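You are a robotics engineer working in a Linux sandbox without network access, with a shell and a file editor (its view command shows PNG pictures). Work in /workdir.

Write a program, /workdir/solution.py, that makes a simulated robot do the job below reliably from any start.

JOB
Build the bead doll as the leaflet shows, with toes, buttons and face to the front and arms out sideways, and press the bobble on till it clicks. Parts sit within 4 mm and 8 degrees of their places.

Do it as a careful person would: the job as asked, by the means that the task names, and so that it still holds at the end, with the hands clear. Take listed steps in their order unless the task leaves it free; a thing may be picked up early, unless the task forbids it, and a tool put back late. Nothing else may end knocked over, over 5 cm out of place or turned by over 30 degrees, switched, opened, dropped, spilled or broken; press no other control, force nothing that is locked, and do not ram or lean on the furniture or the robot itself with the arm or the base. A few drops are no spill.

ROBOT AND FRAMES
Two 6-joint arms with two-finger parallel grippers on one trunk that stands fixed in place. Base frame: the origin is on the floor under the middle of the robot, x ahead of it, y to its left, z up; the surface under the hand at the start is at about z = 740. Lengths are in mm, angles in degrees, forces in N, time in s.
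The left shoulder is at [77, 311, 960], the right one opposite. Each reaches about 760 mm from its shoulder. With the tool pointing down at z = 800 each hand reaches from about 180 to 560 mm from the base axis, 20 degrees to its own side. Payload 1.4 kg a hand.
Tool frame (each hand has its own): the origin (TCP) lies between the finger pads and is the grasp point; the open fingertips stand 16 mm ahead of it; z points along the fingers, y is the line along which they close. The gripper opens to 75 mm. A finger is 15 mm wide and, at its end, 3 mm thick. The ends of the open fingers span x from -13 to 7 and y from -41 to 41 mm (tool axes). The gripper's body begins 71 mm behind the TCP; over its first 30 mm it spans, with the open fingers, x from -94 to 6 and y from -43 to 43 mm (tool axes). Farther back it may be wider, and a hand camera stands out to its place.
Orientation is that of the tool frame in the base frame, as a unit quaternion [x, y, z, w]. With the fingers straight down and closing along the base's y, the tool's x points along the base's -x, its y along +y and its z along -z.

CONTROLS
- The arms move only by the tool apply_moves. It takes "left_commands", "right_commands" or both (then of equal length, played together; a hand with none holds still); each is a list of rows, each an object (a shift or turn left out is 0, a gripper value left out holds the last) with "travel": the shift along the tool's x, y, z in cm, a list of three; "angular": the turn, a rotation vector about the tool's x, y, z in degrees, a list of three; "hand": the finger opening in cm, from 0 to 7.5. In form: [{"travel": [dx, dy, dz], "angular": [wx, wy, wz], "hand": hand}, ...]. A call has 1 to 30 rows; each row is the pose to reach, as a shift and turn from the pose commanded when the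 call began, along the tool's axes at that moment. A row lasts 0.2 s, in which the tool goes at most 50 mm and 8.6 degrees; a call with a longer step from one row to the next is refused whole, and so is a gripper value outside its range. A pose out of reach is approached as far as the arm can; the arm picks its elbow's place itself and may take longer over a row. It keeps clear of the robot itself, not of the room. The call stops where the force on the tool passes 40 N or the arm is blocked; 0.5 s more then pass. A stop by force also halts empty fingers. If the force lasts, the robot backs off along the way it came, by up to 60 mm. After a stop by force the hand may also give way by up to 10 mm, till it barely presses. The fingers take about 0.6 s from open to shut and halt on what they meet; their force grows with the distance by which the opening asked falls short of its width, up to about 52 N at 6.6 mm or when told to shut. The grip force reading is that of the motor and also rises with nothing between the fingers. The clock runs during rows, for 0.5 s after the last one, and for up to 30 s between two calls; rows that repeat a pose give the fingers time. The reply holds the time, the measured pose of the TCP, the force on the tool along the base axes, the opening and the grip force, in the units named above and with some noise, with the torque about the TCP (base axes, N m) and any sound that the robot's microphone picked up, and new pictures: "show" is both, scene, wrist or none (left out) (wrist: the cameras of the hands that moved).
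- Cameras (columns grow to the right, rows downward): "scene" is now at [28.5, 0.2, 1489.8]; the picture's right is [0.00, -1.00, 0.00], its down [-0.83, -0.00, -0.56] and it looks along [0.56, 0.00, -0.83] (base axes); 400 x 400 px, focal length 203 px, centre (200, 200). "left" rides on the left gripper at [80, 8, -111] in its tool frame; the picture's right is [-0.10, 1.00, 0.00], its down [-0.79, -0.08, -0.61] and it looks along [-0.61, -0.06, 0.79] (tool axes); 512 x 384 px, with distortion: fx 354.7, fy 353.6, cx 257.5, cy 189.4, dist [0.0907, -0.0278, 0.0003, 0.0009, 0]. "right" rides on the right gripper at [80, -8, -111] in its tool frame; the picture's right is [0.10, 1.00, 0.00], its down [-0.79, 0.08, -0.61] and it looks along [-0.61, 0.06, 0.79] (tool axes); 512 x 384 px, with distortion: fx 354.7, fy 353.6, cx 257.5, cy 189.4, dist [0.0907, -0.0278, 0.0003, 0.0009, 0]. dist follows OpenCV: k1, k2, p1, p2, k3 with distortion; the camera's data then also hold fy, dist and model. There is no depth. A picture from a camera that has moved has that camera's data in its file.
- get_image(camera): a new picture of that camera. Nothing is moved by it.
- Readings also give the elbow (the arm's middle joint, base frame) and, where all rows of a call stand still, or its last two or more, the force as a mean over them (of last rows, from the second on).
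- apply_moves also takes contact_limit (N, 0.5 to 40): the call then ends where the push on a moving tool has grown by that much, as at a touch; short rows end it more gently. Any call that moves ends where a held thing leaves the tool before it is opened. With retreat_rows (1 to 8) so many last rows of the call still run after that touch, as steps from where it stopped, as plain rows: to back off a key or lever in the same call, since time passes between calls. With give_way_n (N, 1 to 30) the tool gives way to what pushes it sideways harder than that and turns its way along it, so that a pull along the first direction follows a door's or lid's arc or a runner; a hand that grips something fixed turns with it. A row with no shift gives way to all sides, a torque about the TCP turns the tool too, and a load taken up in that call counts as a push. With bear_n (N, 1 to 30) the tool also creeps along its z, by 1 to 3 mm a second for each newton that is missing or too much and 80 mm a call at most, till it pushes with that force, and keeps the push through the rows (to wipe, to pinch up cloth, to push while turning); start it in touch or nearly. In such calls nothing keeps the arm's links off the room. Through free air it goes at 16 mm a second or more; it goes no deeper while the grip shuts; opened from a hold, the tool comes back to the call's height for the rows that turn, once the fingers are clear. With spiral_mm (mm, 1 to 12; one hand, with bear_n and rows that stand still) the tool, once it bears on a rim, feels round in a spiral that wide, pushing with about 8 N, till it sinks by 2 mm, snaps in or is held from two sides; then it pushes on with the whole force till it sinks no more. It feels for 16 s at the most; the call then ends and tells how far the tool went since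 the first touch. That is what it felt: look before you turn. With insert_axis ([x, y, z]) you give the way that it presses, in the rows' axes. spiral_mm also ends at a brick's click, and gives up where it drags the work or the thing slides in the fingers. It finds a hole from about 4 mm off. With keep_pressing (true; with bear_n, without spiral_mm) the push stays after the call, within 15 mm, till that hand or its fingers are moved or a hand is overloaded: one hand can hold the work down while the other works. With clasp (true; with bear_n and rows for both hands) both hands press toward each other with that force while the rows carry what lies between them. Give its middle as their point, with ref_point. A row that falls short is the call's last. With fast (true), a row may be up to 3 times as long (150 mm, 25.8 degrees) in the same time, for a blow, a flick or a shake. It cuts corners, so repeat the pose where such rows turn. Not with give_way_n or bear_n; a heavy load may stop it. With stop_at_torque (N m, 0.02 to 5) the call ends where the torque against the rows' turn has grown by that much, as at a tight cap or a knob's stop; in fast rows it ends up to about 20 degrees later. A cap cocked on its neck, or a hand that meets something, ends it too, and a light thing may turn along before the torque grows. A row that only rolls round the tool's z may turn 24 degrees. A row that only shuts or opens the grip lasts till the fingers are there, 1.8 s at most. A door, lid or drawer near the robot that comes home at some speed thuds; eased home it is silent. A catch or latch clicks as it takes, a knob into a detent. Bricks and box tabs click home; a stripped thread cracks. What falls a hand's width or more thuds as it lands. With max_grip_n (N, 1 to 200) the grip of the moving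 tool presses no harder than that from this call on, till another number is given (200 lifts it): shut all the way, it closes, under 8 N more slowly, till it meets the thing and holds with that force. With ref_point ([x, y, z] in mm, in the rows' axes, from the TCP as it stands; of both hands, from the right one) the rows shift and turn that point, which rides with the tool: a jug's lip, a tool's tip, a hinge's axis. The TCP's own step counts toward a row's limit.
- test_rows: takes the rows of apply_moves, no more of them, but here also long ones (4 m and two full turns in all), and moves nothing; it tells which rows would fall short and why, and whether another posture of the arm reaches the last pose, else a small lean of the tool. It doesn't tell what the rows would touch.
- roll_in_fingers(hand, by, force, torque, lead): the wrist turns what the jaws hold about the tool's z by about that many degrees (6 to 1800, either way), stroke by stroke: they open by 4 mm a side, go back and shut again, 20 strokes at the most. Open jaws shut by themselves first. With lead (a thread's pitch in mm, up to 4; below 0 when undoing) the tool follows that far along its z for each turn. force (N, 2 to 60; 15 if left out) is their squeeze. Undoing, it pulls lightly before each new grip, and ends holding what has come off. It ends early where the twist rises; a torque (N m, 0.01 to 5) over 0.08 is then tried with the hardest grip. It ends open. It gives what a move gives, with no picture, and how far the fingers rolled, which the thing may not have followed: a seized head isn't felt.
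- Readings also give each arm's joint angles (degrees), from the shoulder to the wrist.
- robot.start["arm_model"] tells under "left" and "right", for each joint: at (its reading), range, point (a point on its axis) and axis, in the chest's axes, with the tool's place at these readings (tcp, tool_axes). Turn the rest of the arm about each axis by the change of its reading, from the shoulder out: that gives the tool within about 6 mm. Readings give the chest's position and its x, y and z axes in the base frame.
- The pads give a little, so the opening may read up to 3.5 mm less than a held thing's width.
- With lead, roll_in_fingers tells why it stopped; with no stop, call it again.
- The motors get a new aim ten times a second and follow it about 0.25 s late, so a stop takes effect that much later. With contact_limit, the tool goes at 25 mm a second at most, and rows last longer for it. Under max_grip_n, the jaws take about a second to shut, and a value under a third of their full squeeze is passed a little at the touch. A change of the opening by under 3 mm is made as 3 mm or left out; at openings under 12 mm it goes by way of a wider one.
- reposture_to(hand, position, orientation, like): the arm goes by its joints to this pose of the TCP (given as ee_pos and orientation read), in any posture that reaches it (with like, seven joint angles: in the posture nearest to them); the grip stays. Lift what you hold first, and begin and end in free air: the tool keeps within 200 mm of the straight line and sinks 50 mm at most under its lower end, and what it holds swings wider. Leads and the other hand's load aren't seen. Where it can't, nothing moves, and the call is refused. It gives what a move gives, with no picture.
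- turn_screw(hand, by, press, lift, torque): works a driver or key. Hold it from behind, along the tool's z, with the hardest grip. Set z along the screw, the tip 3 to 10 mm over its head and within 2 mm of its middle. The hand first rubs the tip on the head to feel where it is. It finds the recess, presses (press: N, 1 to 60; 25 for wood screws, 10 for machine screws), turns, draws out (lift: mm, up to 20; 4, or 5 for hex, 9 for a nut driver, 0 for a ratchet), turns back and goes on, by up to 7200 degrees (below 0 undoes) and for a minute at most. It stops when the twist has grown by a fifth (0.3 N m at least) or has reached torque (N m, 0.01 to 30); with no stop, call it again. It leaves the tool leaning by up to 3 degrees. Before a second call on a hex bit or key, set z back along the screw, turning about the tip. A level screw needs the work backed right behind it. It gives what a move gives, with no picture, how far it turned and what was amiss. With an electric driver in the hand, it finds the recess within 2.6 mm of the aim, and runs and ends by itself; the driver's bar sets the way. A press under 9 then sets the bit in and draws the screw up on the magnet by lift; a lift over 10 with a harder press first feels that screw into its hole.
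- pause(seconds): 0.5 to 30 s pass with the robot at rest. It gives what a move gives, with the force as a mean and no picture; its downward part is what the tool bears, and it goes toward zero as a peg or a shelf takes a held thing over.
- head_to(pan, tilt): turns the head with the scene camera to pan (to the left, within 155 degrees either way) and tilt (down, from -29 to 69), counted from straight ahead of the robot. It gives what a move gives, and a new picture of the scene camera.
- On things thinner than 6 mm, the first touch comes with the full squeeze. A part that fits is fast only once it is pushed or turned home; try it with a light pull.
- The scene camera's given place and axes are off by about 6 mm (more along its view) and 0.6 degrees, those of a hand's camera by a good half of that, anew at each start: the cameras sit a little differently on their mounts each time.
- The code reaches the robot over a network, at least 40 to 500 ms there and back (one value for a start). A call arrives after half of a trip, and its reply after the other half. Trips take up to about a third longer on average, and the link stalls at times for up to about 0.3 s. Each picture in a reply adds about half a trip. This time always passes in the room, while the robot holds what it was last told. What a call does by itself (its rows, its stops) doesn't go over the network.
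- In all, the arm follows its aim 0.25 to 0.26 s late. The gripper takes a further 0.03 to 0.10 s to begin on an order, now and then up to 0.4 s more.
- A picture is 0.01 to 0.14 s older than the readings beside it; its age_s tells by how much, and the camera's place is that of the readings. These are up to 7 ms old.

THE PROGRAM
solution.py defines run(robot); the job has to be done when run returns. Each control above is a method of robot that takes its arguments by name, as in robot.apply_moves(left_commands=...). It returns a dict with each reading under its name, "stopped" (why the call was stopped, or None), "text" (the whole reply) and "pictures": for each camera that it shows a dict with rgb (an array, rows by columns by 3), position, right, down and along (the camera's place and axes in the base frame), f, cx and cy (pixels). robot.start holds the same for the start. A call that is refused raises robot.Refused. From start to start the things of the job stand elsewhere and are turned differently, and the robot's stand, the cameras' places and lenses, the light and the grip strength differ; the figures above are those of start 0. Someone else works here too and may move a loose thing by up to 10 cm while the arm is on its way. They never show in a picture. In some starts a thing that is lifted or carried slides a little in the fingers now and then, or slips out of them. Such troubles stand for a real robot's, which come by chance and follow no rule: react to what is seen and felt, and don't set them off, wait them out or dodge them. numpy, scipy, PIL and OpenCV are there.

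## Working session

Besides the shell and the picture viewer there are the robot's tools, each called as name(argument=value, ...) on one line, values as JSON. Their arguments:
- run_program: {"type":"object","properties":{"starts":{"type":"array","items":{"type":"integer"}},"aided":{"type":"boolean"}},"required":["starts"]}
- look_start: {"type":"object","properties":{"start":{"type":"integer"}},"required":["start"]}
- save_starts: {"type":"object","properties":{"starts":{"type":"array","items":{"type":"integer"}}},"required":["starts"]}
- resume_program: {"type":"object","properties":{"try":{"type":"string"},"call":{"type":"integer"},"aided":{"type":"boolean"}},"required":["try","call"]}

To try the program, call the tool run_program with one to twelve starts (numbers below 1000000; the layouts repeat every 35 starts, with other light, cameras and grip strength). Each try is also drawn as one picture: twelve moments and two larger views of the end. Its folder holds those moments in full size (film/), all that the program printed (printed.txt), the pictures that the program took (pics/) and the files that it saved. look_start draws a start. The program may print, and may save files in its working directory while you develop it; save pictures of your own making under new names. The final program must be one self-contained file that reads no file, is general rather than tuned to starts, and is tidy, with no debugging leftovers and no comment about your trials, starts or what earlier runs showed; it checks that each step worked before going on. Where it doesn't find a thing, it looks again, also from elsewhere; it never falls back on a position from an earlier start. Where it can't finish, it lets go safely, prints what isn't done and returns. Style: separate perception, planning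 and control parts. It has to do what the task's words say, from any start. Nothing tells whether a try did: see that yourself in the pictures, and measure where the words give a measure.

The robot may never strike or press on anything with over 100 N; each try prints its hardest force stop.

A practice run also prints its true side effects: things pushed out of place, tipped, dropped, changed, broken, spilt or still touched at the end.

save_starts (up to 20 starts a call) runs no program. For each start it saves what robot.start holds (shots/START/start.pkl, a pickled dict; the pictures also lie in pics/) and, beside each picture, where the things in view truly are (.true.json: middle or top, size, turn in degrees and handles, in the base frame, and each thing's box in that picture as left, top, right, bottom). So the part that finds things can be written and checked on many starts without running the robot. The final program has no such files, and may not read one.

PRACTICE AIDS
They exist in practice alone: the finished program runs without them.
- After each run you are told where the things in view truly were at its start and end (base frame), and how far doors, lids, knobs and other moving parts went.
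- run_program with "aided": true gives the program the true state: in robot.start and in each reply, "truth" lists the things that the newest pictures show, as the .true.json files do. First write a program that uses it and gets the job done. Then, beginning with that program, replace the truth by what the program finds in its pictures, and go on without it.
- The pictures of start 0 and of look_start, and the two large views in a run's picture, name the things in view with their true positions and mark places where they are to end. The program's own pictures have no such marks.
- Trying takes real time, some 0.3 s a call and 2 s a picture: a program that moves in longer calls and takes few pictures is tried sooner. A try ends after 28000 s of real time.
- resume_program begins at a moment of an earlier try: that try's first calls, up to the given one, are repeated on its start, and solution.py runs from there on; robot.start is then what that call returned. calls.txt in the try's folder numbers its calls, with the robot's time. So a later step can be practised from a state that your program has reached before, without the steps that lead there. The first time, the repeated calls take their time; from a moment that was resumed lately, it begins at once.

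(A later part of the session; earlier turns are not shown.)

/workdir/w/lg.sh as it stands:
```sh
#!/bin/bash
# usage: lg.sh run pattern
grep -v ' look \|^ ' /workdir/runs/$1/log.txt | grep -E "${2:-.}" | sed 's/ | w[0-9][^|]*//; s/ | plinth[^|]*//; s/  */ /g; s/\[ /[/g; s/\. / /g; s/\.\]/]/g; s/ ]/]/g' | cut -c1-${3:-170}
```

View /workdir/w/a.png

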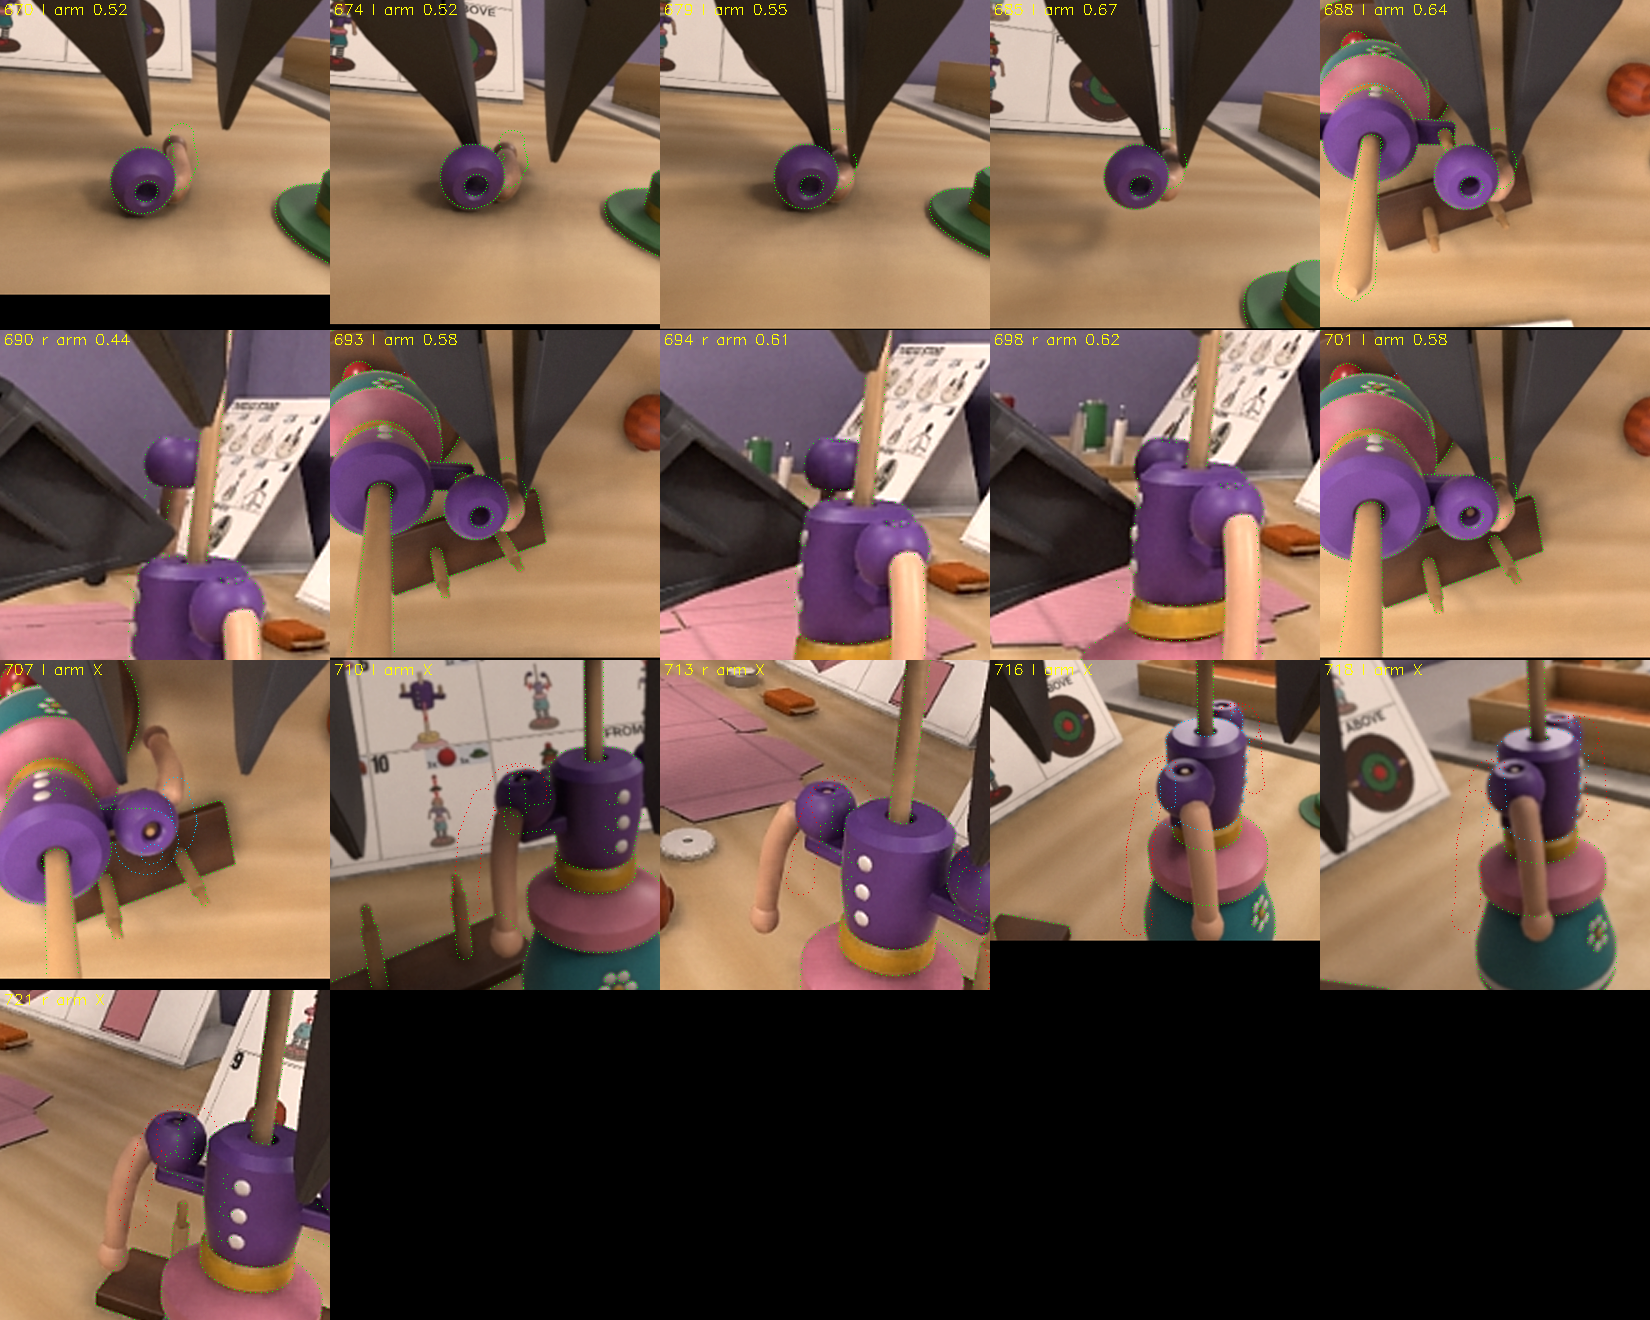

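```bash
cd /workdir; cat src/shapes.py | sed -n '1,222p' | grep -v '^$' | cut -c1-150
```

```text
from geometry import *
from functools import lru_cache
from collections import namedtuple
from scipy.spatial import ConvexHull
# ---- begin
# ======================================================================================
# Shapes: every part is a few convex solids. Its hole runs along z and its front faces -y.
# ======================================================================================
TABLE = 740.0
# A paint is given against the table top, by how magenta, how warm and how bright it is (see log_colour),
# followed by the spread of each. Rivals are paints that are easily mistaken for it.
PAINTS = {
    "red": (0.5, 0.28, -0.6, 0.15, 0.13, 0.5), "auburn": (0.16, 0.32, -0.6, 0.075, 0.12, 0.45),
    "walnut": (0.08, -0.045, -0.85, 0.035, 0.085, 0.35), "white": (0.05, -0.14, 0.2, 0.028, 0.05, 0.45),
    "pink": (0.34, -0.05, 0.0, 0.095, 0.075, 0.42), "purple": (0.51, -0.36, -0.35, 0.125, 0.09, 0.45),
    "skin": (0.066, 0.025, 0.0, 0.025, 0.05, 0.38), "green": (-0.32, -0.28, -0.45, 0.12, 0.075, 0.45),
    "teal": (-0.27, -0.65, -0.45, 0.12, 0.17, 0.45), "yellow": (-0.36, 0.42, -0.2, 0.14, 0.15, 0.42),
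    "beech": (-0.007, 0.05, -0.25, 0.04, 0.055, 0.4), "black": (0.04, -0.28, -1.4, 0.06, 0.14, 0.5),
    "hole": (0.1, -0.2, -1.5, 0.6, 0.6, 0.65), "rose": (0.3, 0.04, -0.2, 0.14, 0.1, 0.5),
    "limb": (0.066, 0.025, -0.1, 0.028, 0.05, 0.38), "hollow": (0.1, -0.2, -1.5, 0.6, 0.6, 0.65),
    "table": (0.0, 0.0, 0.0, 0.021, 0.04, 0.32),
}
RIVALS = {"purple": "pink", "pink": "purple", "red": "pink", "limb": "walnut"}
PAINT_NAMES = list(PAINTS)
PAINT_TABLE = np.array(list(PAINTS.values()), np.float32)
BEVELS = unit(np.array([d for d in np.ndindex(3, 3, 3) if d != (1, 1, 1)]) - 1.0)
class Solid:
    """A convex solid of one paint. A mark is a small spot that shows which way a part faces."""
    def __init__(self, paint, corners, mark=False):
        self.paint, self.corners, self.mark = PAINT_NAMES.index(paint), np.asarray(corners, float), mark
        self.planes = np.unique(np.round(ConvexHull(self.corners).equations, 4), axis=0).astype(np.float32)
        self.centre = (self.corners.min(0) + self.corners.max(0)) / 2
        self.radius = np.linalg.norm(self.corners - self.centre, axis=1).max()
    def hit(self, origin, rays):
        """Distance along each ray to the solid, infinite where it misses."""
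        found = np.full(len(rays), np.inf)
        offset = self.centre - origin
        near = np.flatnonzero(offset @ offset - (rays @ offset) ** 2 < self.radius ** 2)
        if len(near):
            slope = rays[near].astype(np.float32) @ self.planes[:, :3].T
            depth = -(self.planes[:, :3] @ origin + self.planes[:, 3]).astype(np.float32)
            with np.errstate(divide="ignore", invalid="ignore"):
                crossing = depth / slope
            enter = np.where(slope < 0, crossing, 0).max(1)
            found[near] = np.where(enter < np.where(slope >= 0, crossing, np.inf).min(1), enter, np.inf)
        return found
    def skin(self, spacing):
        """Points strewn over the surface."""
        low, high = self.corners.min(0), self.corners.max(0)
        grid = np.stack(np.meshgrid(*[np.linspace(a, b, int((b - a) / spacing) + 2) for a, b in zip(low, high)]), -1)
        grid = grid.reshape(-1, 3)
        height = grid @ self.planes[:, :3].T + self.planes[:, 3]
        gap = height.max(1)
        points = (grid - gap[:, None] * self.planes[height.argmax(1), :3])[np.abs(gap) < 0.6 * spacing]
        return np.vstack([self.corners, points])
def lathe(profile, at=(0, 0, 0), sides=32, arc=None):
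    a = np.radians(np.linspace(0, 360, sides, endpoint=False) if arc is None else np.linspace(*arc, sides))
    return np.vstack([np.c_[r * np.cos(a), r * np.sin(a), np.full(sides, z)] for r, z in profile]) + at
def ball(radius, at, low=-0.99, high=0.99, sides=24, rings=11):
    a = np.linspace(np.arcsin(low), np.arcsin(high), rings)
    return lathe(zip(np.cos(a), np.sin(a)), sides=sides) * radius + at
def block(low, high):
    return np.array([np.where(pick, high, low) for pick in np.ndindex(2, 2, 2)], float)
def peg(radius, foot, top, x=0.0):
    return Solid("beech", lathe([(radius, foot), (radius, top - 3.5), (0.7, top)], (x, 0, 0), 16))
def hole(height, radius=3.4, x=0.0):
    return Solid("hole", lathe([(radius, height - 0.15), (radius, height + 0.15)], (x, 0, 0), 16))
def limb(a, b, radius):
    return Solid("limb", np.vstack([ball(radius, end, sides=12, rings=7) for end in (a, b)]))
def spot(paint, size, radius, angle, height):
    """A mark on a round part, at an angle from its front."""
    return Solid(paint, apply(upright((0, 0, height), angle), ball(size, (0, -radius, 0), sides=10, rings=5)), True)
def part_shapes():
    both = (-1, 1)
    petals = np.radians(np.arange(30, 390, 60))
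    return {
        "plinth": [Solid("walnut", lathe([(54.8, 0), (54.8, 8.1)], sides=48)),
                   Solid("walnut", lathe([(50.1, 8.1), (50.1, 14.4), (48.7, 15.2)], sides=48)),
                   *[peg(2.9, 15.2, 85, 15 * s) for s in both]],
        "rest": [Solid("walnut", block((-64.3, -24.4, 0), (64.3, 24.4, 9))),
                 *[Solid("beech", lathe([(4.45, 9), (4.45, 51.4)], (26 * s, 0, 0), 16)) for s in both],
                 *[peg(2.6, 51.4, 65, 26 * s) for s in both]],
        "shoe": [Solid("red", lathe([(10.2, 0), (10.2, 12.7), (8.7, 14.1)])),
                 Solid("red", ball((9.5, 12.2, 7.4), (0, -17.5, 3.8), low=-0.5)), hole(14.1, 3.6),
                 spot("yellow", (2.8, 2.8, 1.5), 18.4, 0, 11.7)],
        "stocking": [Solid("white", lathe([(9, 0), (9, 34.4), (8.4, 35)], sides=24)), hole(35), hole(0),
                     *[Solid("black", lathe([(9.1, z), (9.1, z + 3.4)], sides=24)) for z in (3.3, 11.3, 19.3, 27.3)]],
        "skirt": [Solid("teal", lathe([(28.75, 0), (28.75, 11.3), (19.9, 39), (16.7, 39.9)])), peg(2.9, 39.9, 175),
                  Solid("white", lathe([(29.05, 3.2), (29.05, 7.2)])),
                  *[spot("white", (2, 1.2, 2), 24.9 - 1.1 * np.cos(a), face + 11.3 * np.sin(a), 24 + 4.9 * np.cos(a))
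                    for a in petals for face in (0, 180)]],
        "flounce": [Solid("pink", lathe([(24.85, 0), (24.85, 7.5), (15.2, 14.3), (11.4, 14.6)])), hole(14.6, 4)],
        "sash": [Solid("yellow", lathe([(14.2, 0), (14.2, 6.8), (12.7, 8.2)])), hole(8.2)],
        "bodice": [Solid("purple", lathe([(13.1, 0), (15.25, 14.6), (15.4, 32.3), (12.7, 35.2)])),
                   Solid("purple", block((-31, -4.45, 13.8), (31, 4.45, 19.3))), hole(35.2),
                   *[peg(2.6, 19.3, 34.1, 27 * s) for s in both],
                   *[spot("white", 2.1, r, 0, z) for r, z in ((14, 8.8), (15, 17.7), (15, 26.6))]],
        "arm": [Solid("purple", ball(9.6, (0, 0, 7.4), -0.77, 0.77)), hole(14.8, 3.2), hole(0, 3.2),
                limb((11.1, 0, 5.3), (16.5, 0, -6.5), 4.2), limb((16.5, 0, -6.5), (20.5, 0, -30.8), 4.2),
                Solid("limb", ball(5.3, (20.6, 0, -32.5), sides=16, rings=7))],
        "ruff": [Solid("white", lathe([(18.9, 0), (20.6, 4.7), (19.2, 6.9)])), hole(6.9)],
        "head": [Solid("skin", ball(19, (0, 0, 15.8), -0.83, 0.84, 32, 13)), hole(31.7),
                 *[spot("black", (1.7, 1.3, 2.2), 18.4, 19 * s, 17.2) for s in both],
                 *[spot("rose", 1.9, 18.3, 32 * s, 12) for s in both], spot("red", (3, 1.2, 1.3), 17.6, 0, 9.3)],
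        "wig": [Solid("auburn", lathe([(22.4, 18.2), (18.9, 27), (11.8, 33.3)])),
                Solid("auburn", lathe([(24, 0), (22.4, 18.2)], sides=22, arc=(-24, 204))), hole(33.3),
                Solid("hollow", block((-18.5, -10.3, -0.3), (18.5, -9.6, 18))),
                *[Solid("auburn", ball((2.7, 2.7, 9.6), (20.4 * s, -11.7, 9.1), sides=12, rings=7)) for s in both]],
        "hat": [Solid("green", lathe([(27, 0), (27, 1.8), (14.5, 4)])),
                Solid("green", lathe([(14.5, 1.8), (14.5, 13.3), (12.4, 15.5)])),
                Solid("yellow", lathe([(15.1, 2), (15.1, 7.5)])), hole(15.5)],
        "bobble": [Solid("red", ball(9.7, (0, 0, 8.5), -0.875, 0.995, 32, 13))],
    }
SHAPES = part_shapes()
# How many there are of each kind, the paints of its bulk, and the turn after which it looks the same again
# (0: any). Kinds that are easily told apart come first.
Kind = namedtuple("Kind", "count paints period")
KINDS = {
    "skirt": Kind(1, ("teal",), 180), "hat": Kind(1, ("green", "yellow"), 0), "wig": Kind(1, ("auburn",), 360),
    "bodice": Kind(1, ("purple",), 360), "plinth": Kind(1, ("walnut",), 180), "flounce": Kind(1, ("pink",), 0),
    "sash": Kind(1, ("yellow",), 0), "shoe": Kind(2, ("red",), 360), "bobble": Kind(1, ("red",), 0),
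    "ruff": Kind(1, ("white",), 0), "stocking": Kind(2, ("white", "black"), 0), "head": Kind(1, ("skin",), 360),
    "rest": Kind(1, ("walnut",), 180), "arm": Kind(2, ("purple", "limb"), 360),
}
MARKED = ("plinth", "skirt", "bodice", "head", "wig")
SHAPED = ("wig", "bodice", "shoe", "rest", "arm")
YAWS = np.arange(0.0, 360.0, 4.0)
POST = 51.4
@lru_cache(None)
def bulk(kind):
    return [solid for solid in SHAPES[kind] if PAINT_NAMES[solid.paint] in KINDS[kind].paints and not solid.mark]
@lru_cache(None)
def plain(kind):
    """What can be fitted of a part while it is not known which way it faces."""
    return bulk(kind) if kind in ("plinth", "skirt") else [solid for solid in SHAPES[kind] if not solid.mark]
@lru_cache(None)
def middle_of(kind):
    return np.average([solid.centre for solid in bulk(kind)], axis=0,
                      weights=[ConvexHull(solid.corners).volume for solid in bulk(kind)])
@lru_cache(None)
def attitudes(kind):
    """The poses in which a part rests on a table at the origin, the usual one first."""
    found = [pose(Z * POST * (kind == "arm"))]
    if kind in ("plinth", "rest", "bobble"):
        return found
    planes = ConvexHull(np.vstack([solid.corners for solid in SHAPES[kind] if not solid.mark])).equations
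    heights = -(planes[:, :3] @ middle_of(kind) + planes[:, 3])
    feet = middle_of(kind) + heights[:, None] * planes[:, :3]
    stable = (feet @ planes[:, :3].T + planes[:, 3]).max(1) < 0.1
    for plane in planes[stable][np.argsort(heights[stable])]:
        ups = np.array([place[2, :3] for place in found])
        if kind in SHAPED:
            apart = np.arccos(np.clip(ups @ -plane[:3], -1, 1))
        else:
            apart = np.abs(np.arccos(ups[:, 2]) - np.arccos(np.clip(-plane[2], -1, 1)))
        if apart.min() > 0.75 and -plane[3] < 50:
            axes = Rotation.align_vectors([Z], [-plane[:3]])[0].as_matrix()
            found.append(pose(-plane[3] * Z - axes @ middle_of(kind) * [1, 1, 0], axes))
    return found
@lru_cache(None)
def skin_points(kind):
    spacing = 7.0 if kind in ("plinth", "rest") else 3.5
    points = np.vstack([solid.skin(spacing if solid.radius > 45 else 3.5) for solid in SHAPES[kind] if not solid.mark])
    return points[np.sort(np.unique(np.round(points / 3.0), axis=0, return_index=True)[1])]
# The hand, in the tool's frame. A finger is given by sections: z, x from, x to, y from, y to.
OPEN = 75.0
FINGER = ((15.7, -6.0, 5.8, 0.0, 2.9), (-11.1, -29.5, 5.8, 0.75, 7.2), (-62.0, -76.0, 6.2, 4.15, 27.3))
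CAMERA_BOX = {"left": (87.0, 8.0, -120.0), "right": (87.0, -8.0, -120.0)}
def finger_corners(lower, upper):
    return np.array([(x, y, section[0]) for section in (lower, upper) for x in section[1:3] for y in section[3:]])
@lru_cache(64)
def finger_shape(opening):
    return [Solid("black", (finger_corners(*FINGER[i:i + 2]) + Y * opening / 2) * [1, sign, 1])
            for sign in (-1, 1) for i in (0, 1)]
@lru_cache(64)
def palm_shape(opening):
    half = opening / 2 + 28
    return [Solid("black", block((-97, -half, -84), (9, half, -66))),
            Solid("black", lathe([(30, -200), (30, -84)], (-44, 0, 0), 12))]
```

```bash
cd /workdir; cat w/fake.py; for s in 3 28 7 9 16; do echo "## $s"; bash w/lg.sh 027_start$s 'trouble|END|search|held up|wiggle' 150; done; grep -n 'reach' runs/027_start14/moves.txt | head -3;  sed -n '77,80p' runs/027_start14/moves.txt | cut -c1-250; sed -n '/def step/,/def picture/p' src/control.py
```

```text
"""Dry run of the job logic: perfect arms, no pictures."""
import sys; sys.path.insert(0,'/workdir/w')
import dev
from plan import setup,hp
from job import *
import hands as H, control, time, traceback, pickle
class Rob:
    class Refused(Exception): pass
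def send(s,postures,opening=None,**o):
    s.calls=getattr(s,'calls',0)+1
    if opening is not None:
        s.opening=opening
        if opening==0: s.opening=Fake.width-1
    return ''
def follow(s,way,stride=40.,opening=None,**o):
    s.q=s.aim=np.array(way[-1]); return send(s,way,opening)
def resync(s): s.aim=s.q.copy()
control.Arm.resynchronise=resync; control.Arm.send=send; control.Arm.follow=follow
class S:
    def __init__(s,W,side): s.fits={b:None for b in W.bodies}; s.camera=W.arms[side].camera()
def look(s,side,*a,**k): s.sync(); s.looks=getattr(s,'looks',0)+1; return S(s.world,side)
H.Hands.look=look
oldv=H.Hands.view
def view(s,*a,**k):
    r=oldv(s,*a,**k)
    if r is None: Fake.log.append('noview')
    return r
H.Hands.view=view

def press(s,*a): s.heard+='snap'
control.Arm.press=press
oldf=Builder.fetch
class Fake(Builder):
    def fetch(s,body,grasp): Fake.width=grasp.width; return oldf(s,body,grasp)
    def note(s,word,body=None,*more):
        if word=='plan' and more[0]:
            m=more[0]; g=m.grasp
            if body.holder and (body.aloft): Fake.log.append(f"{body.kind[:4]}:{g.side[0].upper()}{'l'*int(g.width<9)}"+(f"={m.taker.side[0].upper()}{'l'*int(m.taker.width<9)}({m.cost:.0f})" if m.taker else '' if m.stop.peg else '*'))
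        elif word=='plan': Fake.log.append(body.kind+':NONE')
        elif word=='trouble': Fake.log.append('!'+str(more[0]))
        if VERB: print(word,body and body.kind,more if word!='plan' else '')
VERB=False
def make(n):
    W,park=setup(n); R=Rob(); R.start=pickle.load(open(f'/workdir/shots/{n}/start.pkl','rb')); B=Fake(R)
    B.world=B.hands.world=B.scene.world=W
    for o in SIDES: B.arms[o].q=B.arms[o].aim=B.hands.parking[o].copy()
    for b in W.bodies: b.examined=True
    B.hands.sync(); B.doll=Doll(W); B.MOST_TROUBLES=2; B.MOST_SEARCHES=0; return B
if __name__=='__main__':
  for n in map(int,sys.argv[1:]):
    B=make(n); t0=time.time(); Fake.log=[]
    B.build(); B.finish()
    print(n,f't{time.time()-t0:.0f} looks {B.hands.looks}',' '.join(l for l in Fake.log if len(l.split(':')[-1])>1 or l[:3]=='arm'),B.doll.undone(),flush=True)
## 3
[712] wiggle arm est [522.7 104.8 903.6] y81.0 t1.7 | true [520.7 105.6 908.4] y81 t2
[747] trouble the arm is not as it was
[748] search {'arm': 1} [array([613.5, -13.4, 788])]
[761] trouble the arm is not as it was
[762] search {'arm': 1} [array([613.5, -13.5, 787.9])]
[775] trouble the arm is not as it was
[777] search {'arm': 1} [array([613.5, -13.5, 787.9])]
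[790] trouble the arm is not as it was
[791] search {'arm': 1} [array([613.5, -13.5, 787.9])]
[804] trouble the arm is not as it was
[805] search {'arm': 1} [array([613.5, -13.5, 787.9])]
[818] trouble the arm is not as it was
[819] search {'arm': 1} [array([613.6, -13.5, 787.9])]
[832] trouble the arm is not as it was
[833] search {'arm': 1} [array([613.6, -13.5, 787.9])]
[846] trouble the arm is not as it was
[848] search {'arm': 1} [array([613.6, -13.5, 787.9])]
[868] trouble the arm is not as it was
[870] search {'arm': 1} [array([613.7, -13.6, 787.8])]
[995] wiggle ruff est [520.2 77.1 983] y11.0 t1.2 | true [519 76 982] y-74 t0
[1017] wiggle ruff est [515.9 77.2 982.9] y10.5 t0.7 | true [519 76 985] y-74 t1
[1369] END cpu 248 wall 3108 pics 318
## 28
[129] wiggle shoe est [471.9 82.8 830.5] y-40.2 t0.2 | true [473.7 94.6 830] y-37 t1
[174] wiggle shoe est [472.1 83.6 828.9] y-39.9 t0.6 | true [473.7 95.6 828] y-37 t2
[176] trouble the left arm was stopped: out of reach
[182] trouble the right arm was stopped: out of reach
[184] trouble the right arm was stopped: out of reach
[1187] END cpu 184 wall 2593 pics 250
## 7
[39] trouble the shoe is not as it was
[98] search {'shoe': 1} [array([309.2, -23 , 746.5])]
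[384] search {'arm': 1} [array([364.3, -110.3, 754.9])]
[611] trouble the fingers did not close round the arm
[654] trouble the fingers did not close round the arm
[663] trouble the arm is not as it was
[719] search {'arm': 1} [array([363.7, -128.5, 752.8])]
[1109] END cpu 199 wall 2438 pics 248
## 9
[76] wiggle shoe est [465.1 34.9 826.3] y-56.2 t0.7 | true [453.9 40.3 827] y-56 t2
[595] trouble the right hand is held up
[794] search {'wig': 1} [array([402.7, 255.8, 755.8])]
[1044] END cpu 183 wall 2297 pics 238
## 16
[598] trouble the right hand is held up
[634] wiggle arm est [428.9 101.6 903.7] y-54.7 t0.6 | true [427.5 105.5 910.4] y-50 t2
[654] wiggle arm est [429.1 101.6 903.9] y-54.6 t0.8 | true [425 105 910.4] y-45 t3
[666] search {'rest': 1, 'arm': 1} [array([544.9, 140.4, 744.5])]
[678] search {'arm': 1} [array([523.8, 168 , 788])]
[763] trouble the fingers did not close round the arm
[769] trouble the arm is not as it was
[769] search {'arm': 1} [array([433 , -24.8, 747.8])]
[777] trouble the arm is not as it was
[777] search {'arm': 1} [array([432.9, -24.8, 747.3])]
[820] trouble the fingers did not close round the arm
[826] trouble the arm is not as it was
[826] search {'arm': 1} [array([432.7, -25 , 747.4])]
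[833] trouble the arm is not as it was
[833] search {'arm': 1} [array([428.4, -27.1, 747.3])]
[866] trouble the arm is not as it was
[870] search {'arm': 1} [array([428.4, -27.2, 747.3])]
[953] trouble the ruff is not as it was
[954] search {'ruff': 1} [array([177.3, 212.6, 743.6])]
[965] trouble the ruff is not as it was
[966] search {'ruff': 1} [array([177.3, 212.6, 743.6])]
[977] trouble the ruff is not as it was
[978] search {'ruff': 1} [array([177.3, 212.7, 743.6])]
[989] trouble the ruff is not as it was
[990] search {'ruff': 1} [array([177.3, 212.7, 743.6])]
[1001] trouble the ruff is not as it was
[1002] search {'ruff': 1} [array([177.3, 212.7, 743.6])]
[1013] trouble the ruff is not as it was
[1014] search {'ruff': 1} [array([177.3, 212.7, 743.6])]
[1025] trouble the ruff is not as it was
[1026] search {'ruff': 1} [array([177.3, 212.7, 743.6])]
[1037] trouble the ruff is not as it was
[1038] search {'ruff': 1} [array([177.3, 212.7, 743.6])]
[1048] trouble the ruff is not as it was
[1049] search {'ruff': 1} [array([177.3, 212.7, 743.6])]
[1060] trouble the ruff is not as it was
[1061] search {'ruff': 1} [array([177.3, 212.8, 743.6])]
[1072] trouble the ruff is not as it was
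[1073] search {'ruff': 1} [array([177.3, 212.8, 743.6])]
[1084] trouble the ruff is not as it was
[1085] search {'ruff': 1} [array([177.3, 212.8, 743.6])]
[1096] trouble the ruff is not as it was
[1099] END cpu 255 wall 2908 pics 252
78:78 apply_moves right 24 {} [353.4, 40.4, 887.8] [-0.3, -0.2, -1.3] 74.9 0.1 None {'right hand out of reach, approached as far as the arm can': 'row 2 (row 2: the arm would meet the other arm; short by 26.0 mm and 5.0 degrees)', "right joints allow a turn about the tool's z of": [70.0, 0.0]}
80:80 apply_moves left 6 {} [500.0, 51.1, 823.9] [-2.1, 0.8, 0.3] 39.6 29.6 None {'left hand out of reach, approached as far as the arm can': 'row 4 (row 4: the arm would meet the other arm; short by 4.0 mm and 0.0 degrees)', "left joints allow a turn about the tool's z of": [0.0, -10.0]}
82:82 apply_moves left 4 {} [499.9, 51.0, 823.8] [-1.8, 0.4, 1.1] 39.6 29.0 None {'left hand out of reach, approached as far as the arm can': 'row 1 (row 1: the arm would meet the other arm; short by 4.0 mm and 0.0 degrees)', "left joints allow a turn about the tool's z of": [0.0, -10.0]}
77 apply_moves right 1 {'show': 'wrist'} [344.6, 53.4, 863.1] [0.5, 0.0, 0.8] 74.9 0.0 None {'left_mean force': [-0.72, -0.07, 0.18], 'right_mean force': [0.03, -0.11, 0.02], "right joints allow a turn about the tool's z of": [60.0, -170.0]}
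78 apply_moves right 24 {} [353.4, 40.4, 887.8] [-0.3, -0.2, -1.3] 74.9 0.1 None {'right hand out of reach, approached as far as the arm can': 'row 2 (row 2: the arm would meet the other arm; short by 26.0 mm and 5.0 degrees)', "right joints allow a 
79 reposture_to right 0 {'hand': 'right', 'position': [353.4, 40.4, 887.8], 'orientation': [-0.026, 0.925, -0.037, 0.378], 'like': [59.4, 27.8, 0.0, 96.6, 31.7, 129.0, 47.6]} [351.5, 38.7, 886.9] [0.2, 0.3, 0.4] 74.9 0.0 None {}
80 apply_moves left 6 {} [500.0, 51.1, 823.9] [-2.1, 0.8, 0.3] 39.6 29.6 None {'left hand out of reach, approached as far as the arm can': 'row 4 (row 4: the arm would meet the other arm; short by 4.0 mm and 0.0 degrees)', "left joints allow a turn a
    def step(self, goal, point, across, upward, angle):
        """One twitch towards the goal, with no more joints than are worth their scatter."""
        scale = 1 / np.array([across, across, upward, angle, angle, angle])
        miss = scale * self.miss(goal, point)
        slope = scale[:, None] * self.chain.jacobian((self.q + goal) / 2, apply(self.chain.pose((self.q + goal) / 2), point[None])[0])
        best, change = np.inf, np.zeros(6)
        for joints in self.SUBSETS:
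            steps = np.linalg.lstsq(slope[:, joints], miss, rcond=None)[0]
            left = miss - slope[:, joints] @ steps
            cost = left @ left + ((slope[:, joints] * self.SCATTER[joints]) ** 2).sum()
            if cost < best:
                best, change = cost, np.zeros(6)
                change[joints] = steps
        self.twitch(change)

    def settle(self, goal, point, across, upward, angle, tries=12):
        """Twitch until the point is at its place within the tolerances; return the miss as a share of them."""
        for attempt in range(tries + 1):
            miss = self.miss(goal, point)
            worst = max(np.hypot(*miss[:2]) / across, abs(miss[2]) / upward, np.linalg.norm(miss[3:]) / angle)
            if worst < 1 + 0.04 * attempt or attempt == tries:
                return worst
            self.step(goal, point, across, upward, angle)

    def wiggle(self, goal, radius):
        """Go round a posture in small level circles, which lets a hole slide down the tip of a peg."""
        circles = shifted(self.chain.pose(goal), radius * turn(Z, np.arange(0.0, 720.0, 40.0))[:, :, 0])
        self.follow([*self.chain.solve(circles)[0], goal])

    def press(self, point, most, sound):
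        """Push a point that rides with the tool straight down, harder and harder, until that sound is heard.
        Each joint is led by just the torque that the push needs, for the soft wrist would otherwise swing aside."""
        start, trim = self.chain.pose(self.q), np.zeros(6)
        first = apply(start, point[None])[0]
        for force in np.arange(0.0, most, 1.5):
            moved = apply(self.chain.pose(self.q), point[None])[0] - first
            if sound in self.heard or np.hypot(*moved[:2]) > 6 or moved[2] < -14:
                break
            slope, goal = self.chain.jacobian(self.q, first + moved), self.chain.solve(shifted(start, Z * moved[2]))[0]
            trim += 0.7 * (goal - self.q)
            sinking = np.linalg.solve(slope, np.r_[-Z, 0, 0, 0])
            command = self.lead(goal[None], sinking[None])[0] - force * np.degrees(slope[2]) / 1000 / self.STIFFNESS + trim
            self.send([*np.linspace(self.aim, command, 4)[1:], command, command])
        self.send(np.linspace(self.aim, self.slack(self.q), 8)[1:])

    def set_fingers(self, opening, force=None):
        options = {} if force is None else {"max_grip_n": force}
        self.send([self.aim] * 3, opening, **options)

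    def picture(self):
```

```bash
cd /workdir; for r in 027_start{3,7,9,16,28} 026_start{8,20,1}; do echo "## $r"; bash w/lg.sh $r '(plan|closed|lifted|released|before closing) arm|trouble' 175 | awk '/plan arm/ && prev ~ /closed|lifted|held up/ {prev=$0; next} {print; prev=$0}' | grep -v 'not as it' | sed 's/ est / /; s/ cost.*drop [0-9.]*//; s/ arm / /' | awk '{k=$2 $3 $4 $5; if(k!=p) print; p=k}' | head -22; done
```

```text
## 027_start3
[629] plan [630.8 -71.3 791.9] y-73.8 t1.2 | true [631.7 -71.8 791.4] y-74 t2 | right w19.2 h-34p60>h87p68 to [281.7 -55 881.3] taker w8.4 h-94p65
[649] before closing [631.2 -71.4 791.8] y-74.5 t1.4 | true [631.7 -71.8 791.4] y-74 t2
[651] closed [630.7 -72.1 791.6] y-75.8 t0.3 | true [631.7 -72.8 791.4] y-74 t0
[655] lifted [630.3 -70.9 828.2] y-74.6 t0.3 | true [631.7 -72.8 828.4] y-74 t1
[674] before closing [317.8 71.5 890] y63.4 t5.9 | true [320.3 74.4 892.4] y64 t7
[676] closed [319 71.5 890.6] y65.0 t6.2 | true [319.3 74.4 892.4] y64 t7
[740] released [518.4 107.2 890.7] y82.9 t1.9 | true [519.7 103.6 891.4] y81 t5
[740] plan [615.9 -21.4 791.7] y106.3 t0.7 | true [617.1 -24.2 791.4] y104 t2 | right w19.2 h66p59>h92p82 to [395.2 76.1 904.6] taker w8.4 h-94p51
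[768] plan [615.9 -21.5 791.7] y106.5 t0.7 | true [617.1 -24.2 791.4] y104 t2 | right w19.2 h66p59>h91p63 to [403.3 -32 926.2] taker w8.4 h-101p62
[783] plan [615.9 -21.5 791.6] y106.5 t0.8 | true [617.1 -24.2 791.4] y104 t2 | right w19.2 h67p59>h99p63 to [370.2 15.2 915.8] taker w8.4 h-91p66
[825] plan [616 -21.5 791.6] y106.6 t0.8 | true [617.1 -24.2 791.4] y104 t2 | right w19.2 h67p59>h86p77 to [441.9 -45.4 908.5] taker w8.4 h-103p50
[876] plan [616.1 -21.6 791.6] y106.6 t0.7 | true [617.1 -24.2 791.4] y104 t2 | right w19.2 h67p59>h97p44 to [356.8 -90.6 897.2] taker w8.4 h-97p80
[895] before closing [616.1 -21.7 791.5] y106.5 t0.8 | true [617.1 -24.2 791.4] y104 t2
[897] closed [616.4 -21.9 791.8] y104.5 t0.7 | true [616.7 -23.5 791.4] y88 t0
[904] lifted [615.5 -22.5 827.5] y104.3 t0.5 | true [615.7 -23.5 827.4] y88 t0
[924] before closing [312.8 -34.5 899.4] y115.8 t3.5 | true [313.8 -32 901.4] y109 t3
[926] closed [312.3 -34.2 899.7] y113.9 t3.3 | true [314.8 -32 901.4] y109 t3
[958] released [510.4 51.2 890.7] y-101.8 t1.7 | true [512.8 53.3 891.4] y-102 t5
## 027_start7
[347] plan [491.7 -9.2 748.8] y-30.4 t81.9 | true [501.0, -11.0, 753.0] y-67 t81 | left w17.2 h-55p27>h-85p27 to [362.4 -103.2 749.5]
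[360] before closing [491.8 -9.2 748.8] y-30.5 t81.9 | true [501.0, -11.0, 753.0] y-67 t81
[362] closed [491.7 -9.7 748.8] y-31.1 t81.9 | true [501.0, -11.0, 753.0] y-66 t80
[366] lifted [491.1 -9.1 783.4] y-30.0 t82.6 | true [500.0, -11.0, 788.0] y-67 t81
[384] released [361.7 -103.3 749.6] y-61.3 t81.5 | true [369.0, -123.0, 748.0] y-94 t95
[581] plan [361.9 -117.2 747.9] y-64.5 t82.2 | true [369.0, -123.0, 748.0] y-94 t95 | right w8.4 h-25p9>h13p8 to [286.6 -20.6 1027.2] taker w19.2 h-
[609] before closing [362 -117.2 748.1] y-65.0 t82.7 | true [369.0, -123.0, 748.0] y-94 t95
[611] trouble the fingers did not close round the arm
[614] plan [362 -117.2 748.1] y-65.0 t82.7 | true [369.0, -123.0, 748.0] y-94 t95 | left w8.4 h-23p9>h-75p63 to [329.3 -129.6 961] taker w19.2 h157p
[652] before closing [362.1 -117.1 747.8] y-57.3 t83.4 | true [369.0, -123.0, 748.0] y-94 t95
[654] trouble the fingers did not close round the arm
[656] plan [362.1 -117.1 747.8] y-57.3 t83.4 | true [369.0, -123.0, 748.0] y-94 t95 | right w14.8 h81p-2>h-72p-45 to [333.3 -86.2 924] taker w8.4 h1
[664] plan [567 211.5 791.6] y119.4 t0.8 | true [369.0, -123.0, 748.0] y-94 t95 | left w19.2 h-61p41>h-54p40 to [450.8 145.5 891.2]
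[679] before closing [567.1 211.6 791.7] y120.1 t1.1 | true [563.1 211.6 791.4] y119 t1
[681] closed [567.3 211.9 792] y121.1 t2.3 | true [564.2 212.6 792.4] y120 t2
[689] lifted [568.3 212.4 826.9] y120.9 t2.4 | true [565.2 212.6 826.4] y120 t2
[719] released [451.3 145.5 890.3] y124.5 t0.7 | true [448 145.1 891.4] y126 t4
[724] plan [361.8 -115.7 749.7] y-117.4 t94.7 | true [369.0, -123.0, 748.0] y-94 t95 | left w14.8 h-96p39>h-50p66 to [350.3 104.5 957.8] taker w8.4 h
[735] before closing [361.6 -115.7 749.9] y-118.1 t95.1 | true [369.0, -123.0, 748.0] y-94 t95
[737] closed [361.8 -117 750.6] y-123.3 t94.1 | true [370.0, -123.0, 749.0] y-93 t95
[742] lifted [361.7 -114 783.8] y-119.0 t94.4 | true [369.0, -121.0, 781.0] y-93 t95
[756] before closing [435.1 -36.2 1020.2] y-78.6 t69.8 | true [444.0, -42.0, 1017.0] y-85 t69
## 027_start9
[556] plan [560.4 -46.9 749.5] y-131.0 t95.0 | right w14.8 h71p12>h81p84 to [368 -31.7 931.2] taker w8.4 h76p-66
[587] before closing [560.3 -46.7 749.5] y-131.2 t95.0 | true [561.0, -50.0, 748.0] y-106 t95
[589] closed [560.4 -46.2 750.3] y-133.4 t96.3 | true [561.0, -50.0, 749.0] y-106 t95
[595] trouble the right hand is held up
[612] before closing [322.3 -35.8 1049.6] y163.3 t117.1 | true [328.0, -27.0, 1048.0] y11 t117
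[614] closed [321.8 -36.5 1050.3] y164.6 t116.4 | true [328.0, -27.0, 1048.0] y12 t117
[658] released [484.8 -3.1 890.9] y-59.2 t0.7 | true [476.6 4.3 890.4] y-59 t2
[658] plan [575.7 101.1 791.9] y125.4 t0.9 | true [567.9 107 791.4] y125 t1 | left w19.2 h-55p41>h-56p40 to [456.5 42.9 890.9]
[690] before closing [575.8 101.1 791.9] y125.6 t1.1 | true [567.9 107 791.4] y125 t1
[692] closed [576 101.3 792.2] y124.0 t0.9 | true [567.8 108 791.4] y124 t1
[698] lifted [575.8 101.1 825.7] y123.7 t0.7 | true [568.8 107 825.4] y124 t1
[737] released [456.7 42.8 890.6] y121.9 t1.0 | true [449.4 47.7 891.4] y121 t3
## 027_start16
[555] plan [560.5 120.2 791.7] y-52.1 t1.0 | right w8.4 h78p55>h76p54 to [427.8 99.6 890.5]
[570] before closing [560.5 120.1 791.7] y-52.2 t1.0 | true [560.6 125.6 792.4] y-41 t2
[572] closed [560.7 119.5 791.6] y-51.6 t1.1 | true [561 127 792.4] y-45 t3
[588] lifted [559.6 118.4 823.8] y-51.8 t0.9 | true [559 125 824.4] y-45 t3
[598] trouble the right hand is held up
[609] lifted [434.9 89.9 940.7] y-54.8 t3.0 | true [434.5 96.5 941.4] y-50 t6
[666] released [426.1 98.5 890.6] y-55.8 t0.8 | true [425.1 105.1 891.4] y-46 t4
[714] plan [425 99.3 890.4] y-49.5 t1.9 | true [454.0, 3.0, 749.0] y140 t97 | right w19.2 h111p62>h106p60 to [425.2 99.5 890.4]
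[734] before closing [425 99.2 890.3] y-48.7 t2.4 | true [425.1 105.1 891.4] y-46 t4
[736] closed [425 99 890.3] y-46.1 t2.5 | true [426.1 105.1 891.4] y-46 t4
[745] released [425.5 99.2 890] y-54.8 t0.3 | true [426 105.9 891.4] y-54 t4
[745] plan [442 -26.9 748.7] y138.6 t83.9 | true [454.0, 3.0, 749.0] y140 t97 | left w8.4 h-137p13>h-144p-70 to [397 145.2 890.3]
[761] before closing [441.8 -27 748.9] y138.9 t83.5 | true [454.0, 3.0, 749.0] y140 t97
[763] trouble the fingers did not close round the arm
[765] plan [441.8 -27 748.9] y138.9 t83.5 | true [454.0, 3.0, 749.0] y140 t97 | right w8.4 h43p7>h36p90 to [396.9 145.1 890.4]
[773] plan [441.7 -27.1 748.5] y137.2 t83.4 | true [454.0, 3.0, 749.0] y140 t97 | left w8.4 h41p-2>h25p78 to [396.9 144.9 890.3]
[783] plan [441.4 -27.2 748.6] y137.2 t83.3 | true [454.0, 3.0, 749.0] y140 t97 | left w8.4 h-137p2>h-144p-80 to [396.9 144.9 890.3]
[818] before closing [441.4 -27.2 748.6] y137.3 t83.1 | true [454.0, 2.0, 749.0] y136 t97
[820] trouble the fingers did not close round the arm
[822] plan [441.4 -27.2 748.6] y137.3 t83.1 | true [454.0, 2.0, 749.0] y136 t97 | right w8.4 h41p8>h25p88 to [396.9 144.9 890.3]
[830] plan [437.2 -29.4 748.5] y137.2 t83.7 | true [452.0, 0.0, 748.0] y134 t96 | left w8.4 h41p-3>h25p78 to [396.9 144.9 890.3]
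[839] plan [437.1 -29.4 748.5] y137.1 t83.7 | true [452.0, 0.0, 748.0] y134 t96 | left w8.4 h-137p3>h-144p-80 to [396.9 145 890.3]
## 027_start28
[176] trouble the left was stopped: out of reach
[182] trouble the right was stopped: out of reach
[684] plan [636.7 -57.9 791.8] y45.5 t1.0 | true [637 -47 791.4] y45 t1 | left w19.2 h5p60>h-76p74 to [416.7 -65.7 896.9] taker w8.4 h95p63
[699] before closing [636.7 -57.8 791.7] y45.6 t1.0 | true [637 -47 791.4] y45 t1
[701] closed [636.4 -57.1 791.7] y39.2 t0.7 | true [636.1 -45 792.4] y36 t2
[710] lifted [635.1 -58 827.4] y37.0 t0.7 | true [635 -45.9 828.4] y35 t2
[725] before closing [292.6 27.3 900.6] y-50.2 t10.3 | true [297.0, 32.0, 889.0] y-53 t10
[727] closed [293.4 27.3 901] y-51.0 t11.0 | true [297.0, 32.0, 889.0] y-54 t10
[771] released [505.8 59 890.9] y-39.2 t0.1 | true [503.8 71.1 891.4] y-14 t5
[774] plan [599.9 -94.2 791.7] y-133.9 t1.0 | true [600.2 -81.3 791.4] y-128 t2 | right w19.2 h66p61>h-19p60 to [461.3 90.6 890.8]
[790] before closing [599.6 -94.6 791.7] y-133.3 t1.0 | true [600.2 -81.3 791.4] y-128 t2
[792] closed [599 -94.7 792.3] y-135.7 t1.3 | true [600.1 -82.1 792.4] y-136 t1
[799] lifted [599 -95.7 827.2] y-136.1 t1.4 | true [600.1 -82.1 827.4] y-136 t1
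[829] released [460.7 89.7 890.9] y143.5 t0.9 | true [463.7 99.8 891.4] y142 t5
## 026_start8
[570] plan [643.7 87.4 791.6] y-46.5 t0.8 | true [643.1 88.1 791.4] y-46 t2 | left w19.2 h-66p59>h-74p63 to [368.9 48.5 889.1] taker w8.4 h86p74
[588] before closing [643.8 87.3 791.6] y-46.7 t0.9 | true [643.1 88.1 791.4] y-46 t2
[590] closed [644 87.5 791.5] y-43.5 t1.1 | true [642.9 87.9 792.4] y-44 t2
[597] lifted [644.1 87.7 828] y-43.2 t1.0 | true [643.8 87.8 828.4] y-43 t1
[612] before closing [290.9 25.4 900.4] y-50.9 t10.3 | true [294.0, 19.0, 888.0] y-51 t10
[614] closed [291.5 25.3 900.8] y-51.5 t10.6 | true [294.0, 19.0, 888.0] y-52 t10
[660] released [529.2 34.8 889.8] y-46.8 t1.3 | true [526.8 35.8 891.4] y-43 t4
[660] plan [608.2 125 791.5] y133.8 t0.9 | true [607.8 124.8 791.4] y133 t2 | left w19.2 h-46p46>h-44p45 to [491.2 73.2 890.8]
[676] before closing [608.1 125.2 791.5] y134.0 t0.9 | true [607.8 124.8 791.4] y133 t2
[678] closed [608 125 791.6] y134.5 t1.8 | true [607.9 124.9 792.4] y134 t1
[685] lifted [607.8 125.4 825.4] y134.5 t3.3 | true [607.9 124.9 826.4] y134 t2
[714] released [491.8 74.9 890.2] y132.3 t0.8 | true [492.7 72.7 891.4] y132 t5
## 026_start20
[167] trouble the left was stopped: out of reach
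[544] plan [598.9 -5.3 750.2] y47.3 t100.7 | true [590.0, 5.0, 748.0] y72 t95 | left w8.4 h-29p33>h153p-64 to [404.1 -135 887.4] taker w19.2 h-93p-54
[565] before closing [598.9 -5.3 750.2] y47.3 t100.6 | true [590.0, 5.0, 748.0] y72 t95
[567] closed [598.7 -4.3 750.4] y47.5 t99.6 | true [590.0, 6.0, 748.0] y73 t96
[571] lifted [599.2 -4.3 786.5] y47.4 t98.3 | true [591.0, 6.0, 784.0] y72 t96
[590] before closing [325.9 -16 929.1] y4.9 t65.5 | true [337.0, -8.0, 928.0] y-11 t64
[592] closed [326.3 -16.2 929] y2.5 t65.1 | true [337.0, -8.0, 928.0] y-12 t64
[633] released [465.6 5.5 890.7] y-67.0 t0.9 | true [465.5 7.8 891.4] y-66 t5
[633] plan [561.9 166.7 791.5] y116.1 t0.9 | true [562.6 165.3 791.4] y115 t1 | left w19.2 h-64p41>h-68p40 to [448.1 56.8 890.8]
[647] before closing [561.8 166.5 791.6] y115.5 t0.8 | true [562.6 165.3 791.4] y115 t1
[649] closed [561.7 166.7 792.1] y114.8 t1.0 | true [562.6 165.3 792.4] y115 t1
[657] lifted [561.5 167.2 826.5] y114.6 t1.0 | true [562.6 165.3 826.4] y115 t1
[684] released [447.9 57.3 890.1] y111.9 t0.3 | true [448 55.1 891.4] y111 t4
## 026_start1
[207] trouble the shoe does not go onto its peg
[222] trouble the left was stopped: out of reach
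[559] plan [537.4 -116.5 764.2] y-55.0 t92.1 | true [554.0, -109.0, 762.0] y-32 t90 | right w14.8 h-32p17>h28p17 to [359.9 -41.9 753.1]
[574] before closing [537.4 -116.5 764.1] y-54.5 t92.0 | true [554.0, -109.0, 762.0] y-32 t90
[576] closed [537.1 -116.6 764.2] y-53.0 t92.3 | true [554.0, -109.0, 762.0] y-32 t90
[580] lifted [538.3 -115.2 798.6] y-50.0 t91.9 | true [555.0, -108.0, 797.0] y-31 t91
[595] released [358.3 -43.4 752.7] y8.1 t94.6 | true [365.0, -26.0, 748.0] y32 t95
[774] plan [360.6 -41.8 749.4] y8.5 t94.5 | left w14.8 h30p49>h-74p66 to [426.1 -45.4 933] taker w8.4 h82p80
[792] before closing [360.6 -41.7 749.5] y7.1 t94.8 | true [365.0, -26.0, 748.0] y32 t95
[794] closed [361 -42.3 749.4] y7.1 t94.8 | true [366.0, -26.0, 749.0] y32 t95
[799] lifted [362.2 -40.5 783.2] y4.3 t96.9 | true [365.0, -26.0, 782.0] y32 t95
[819] before closing [297.4 -20.1 1084.9] y-65.0 t52.7 | true [314.0, -20.0, 1078.0] y-67 t52
[821] closed [297.1 -20.2 1085] y-64.9 t53.2 | true [314.0, -20.0, 1078.0] y-67 t52
[855] released [494.7 3.3 890.3] y-101.7 t1.3 | true [499.3 7.4 891.4] y-99 t5
[855] plan [648.4 -7.8 791.6] y92.2 t0.8 | true [499.3 7.4 891.4] y-99 t5 | left w19.2 h-68p61>h-80p60 to [505.1 56.4 890.6]
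[876] before closing [648.3 -7.8 791.6] y92.4 t0.9 | true [653.3 -7.5 791.4] y92 t1
[878] closed [648.3 -7.6 791.6] y91.0 t2.2 | true [653 -6.5 792.4] y90 t1
[886] lifted [648.4 -7.3 827.5] y90.3 t3.3 | true [654 -8.5 828.4] y90 t2
[915] released [505.4 57.2 890.3] y78.3 t0.4 | true [510.1 55.7 891.4] y77 t4
[1178] trouble the left was stopped: stopped in row 8 (left hand): the held thing left the tool; the commanded pose is now the measured one
[1178] trouble the bobble has slipped out of the fingers
[1366] trouble the bobble does not go onto its peg
```

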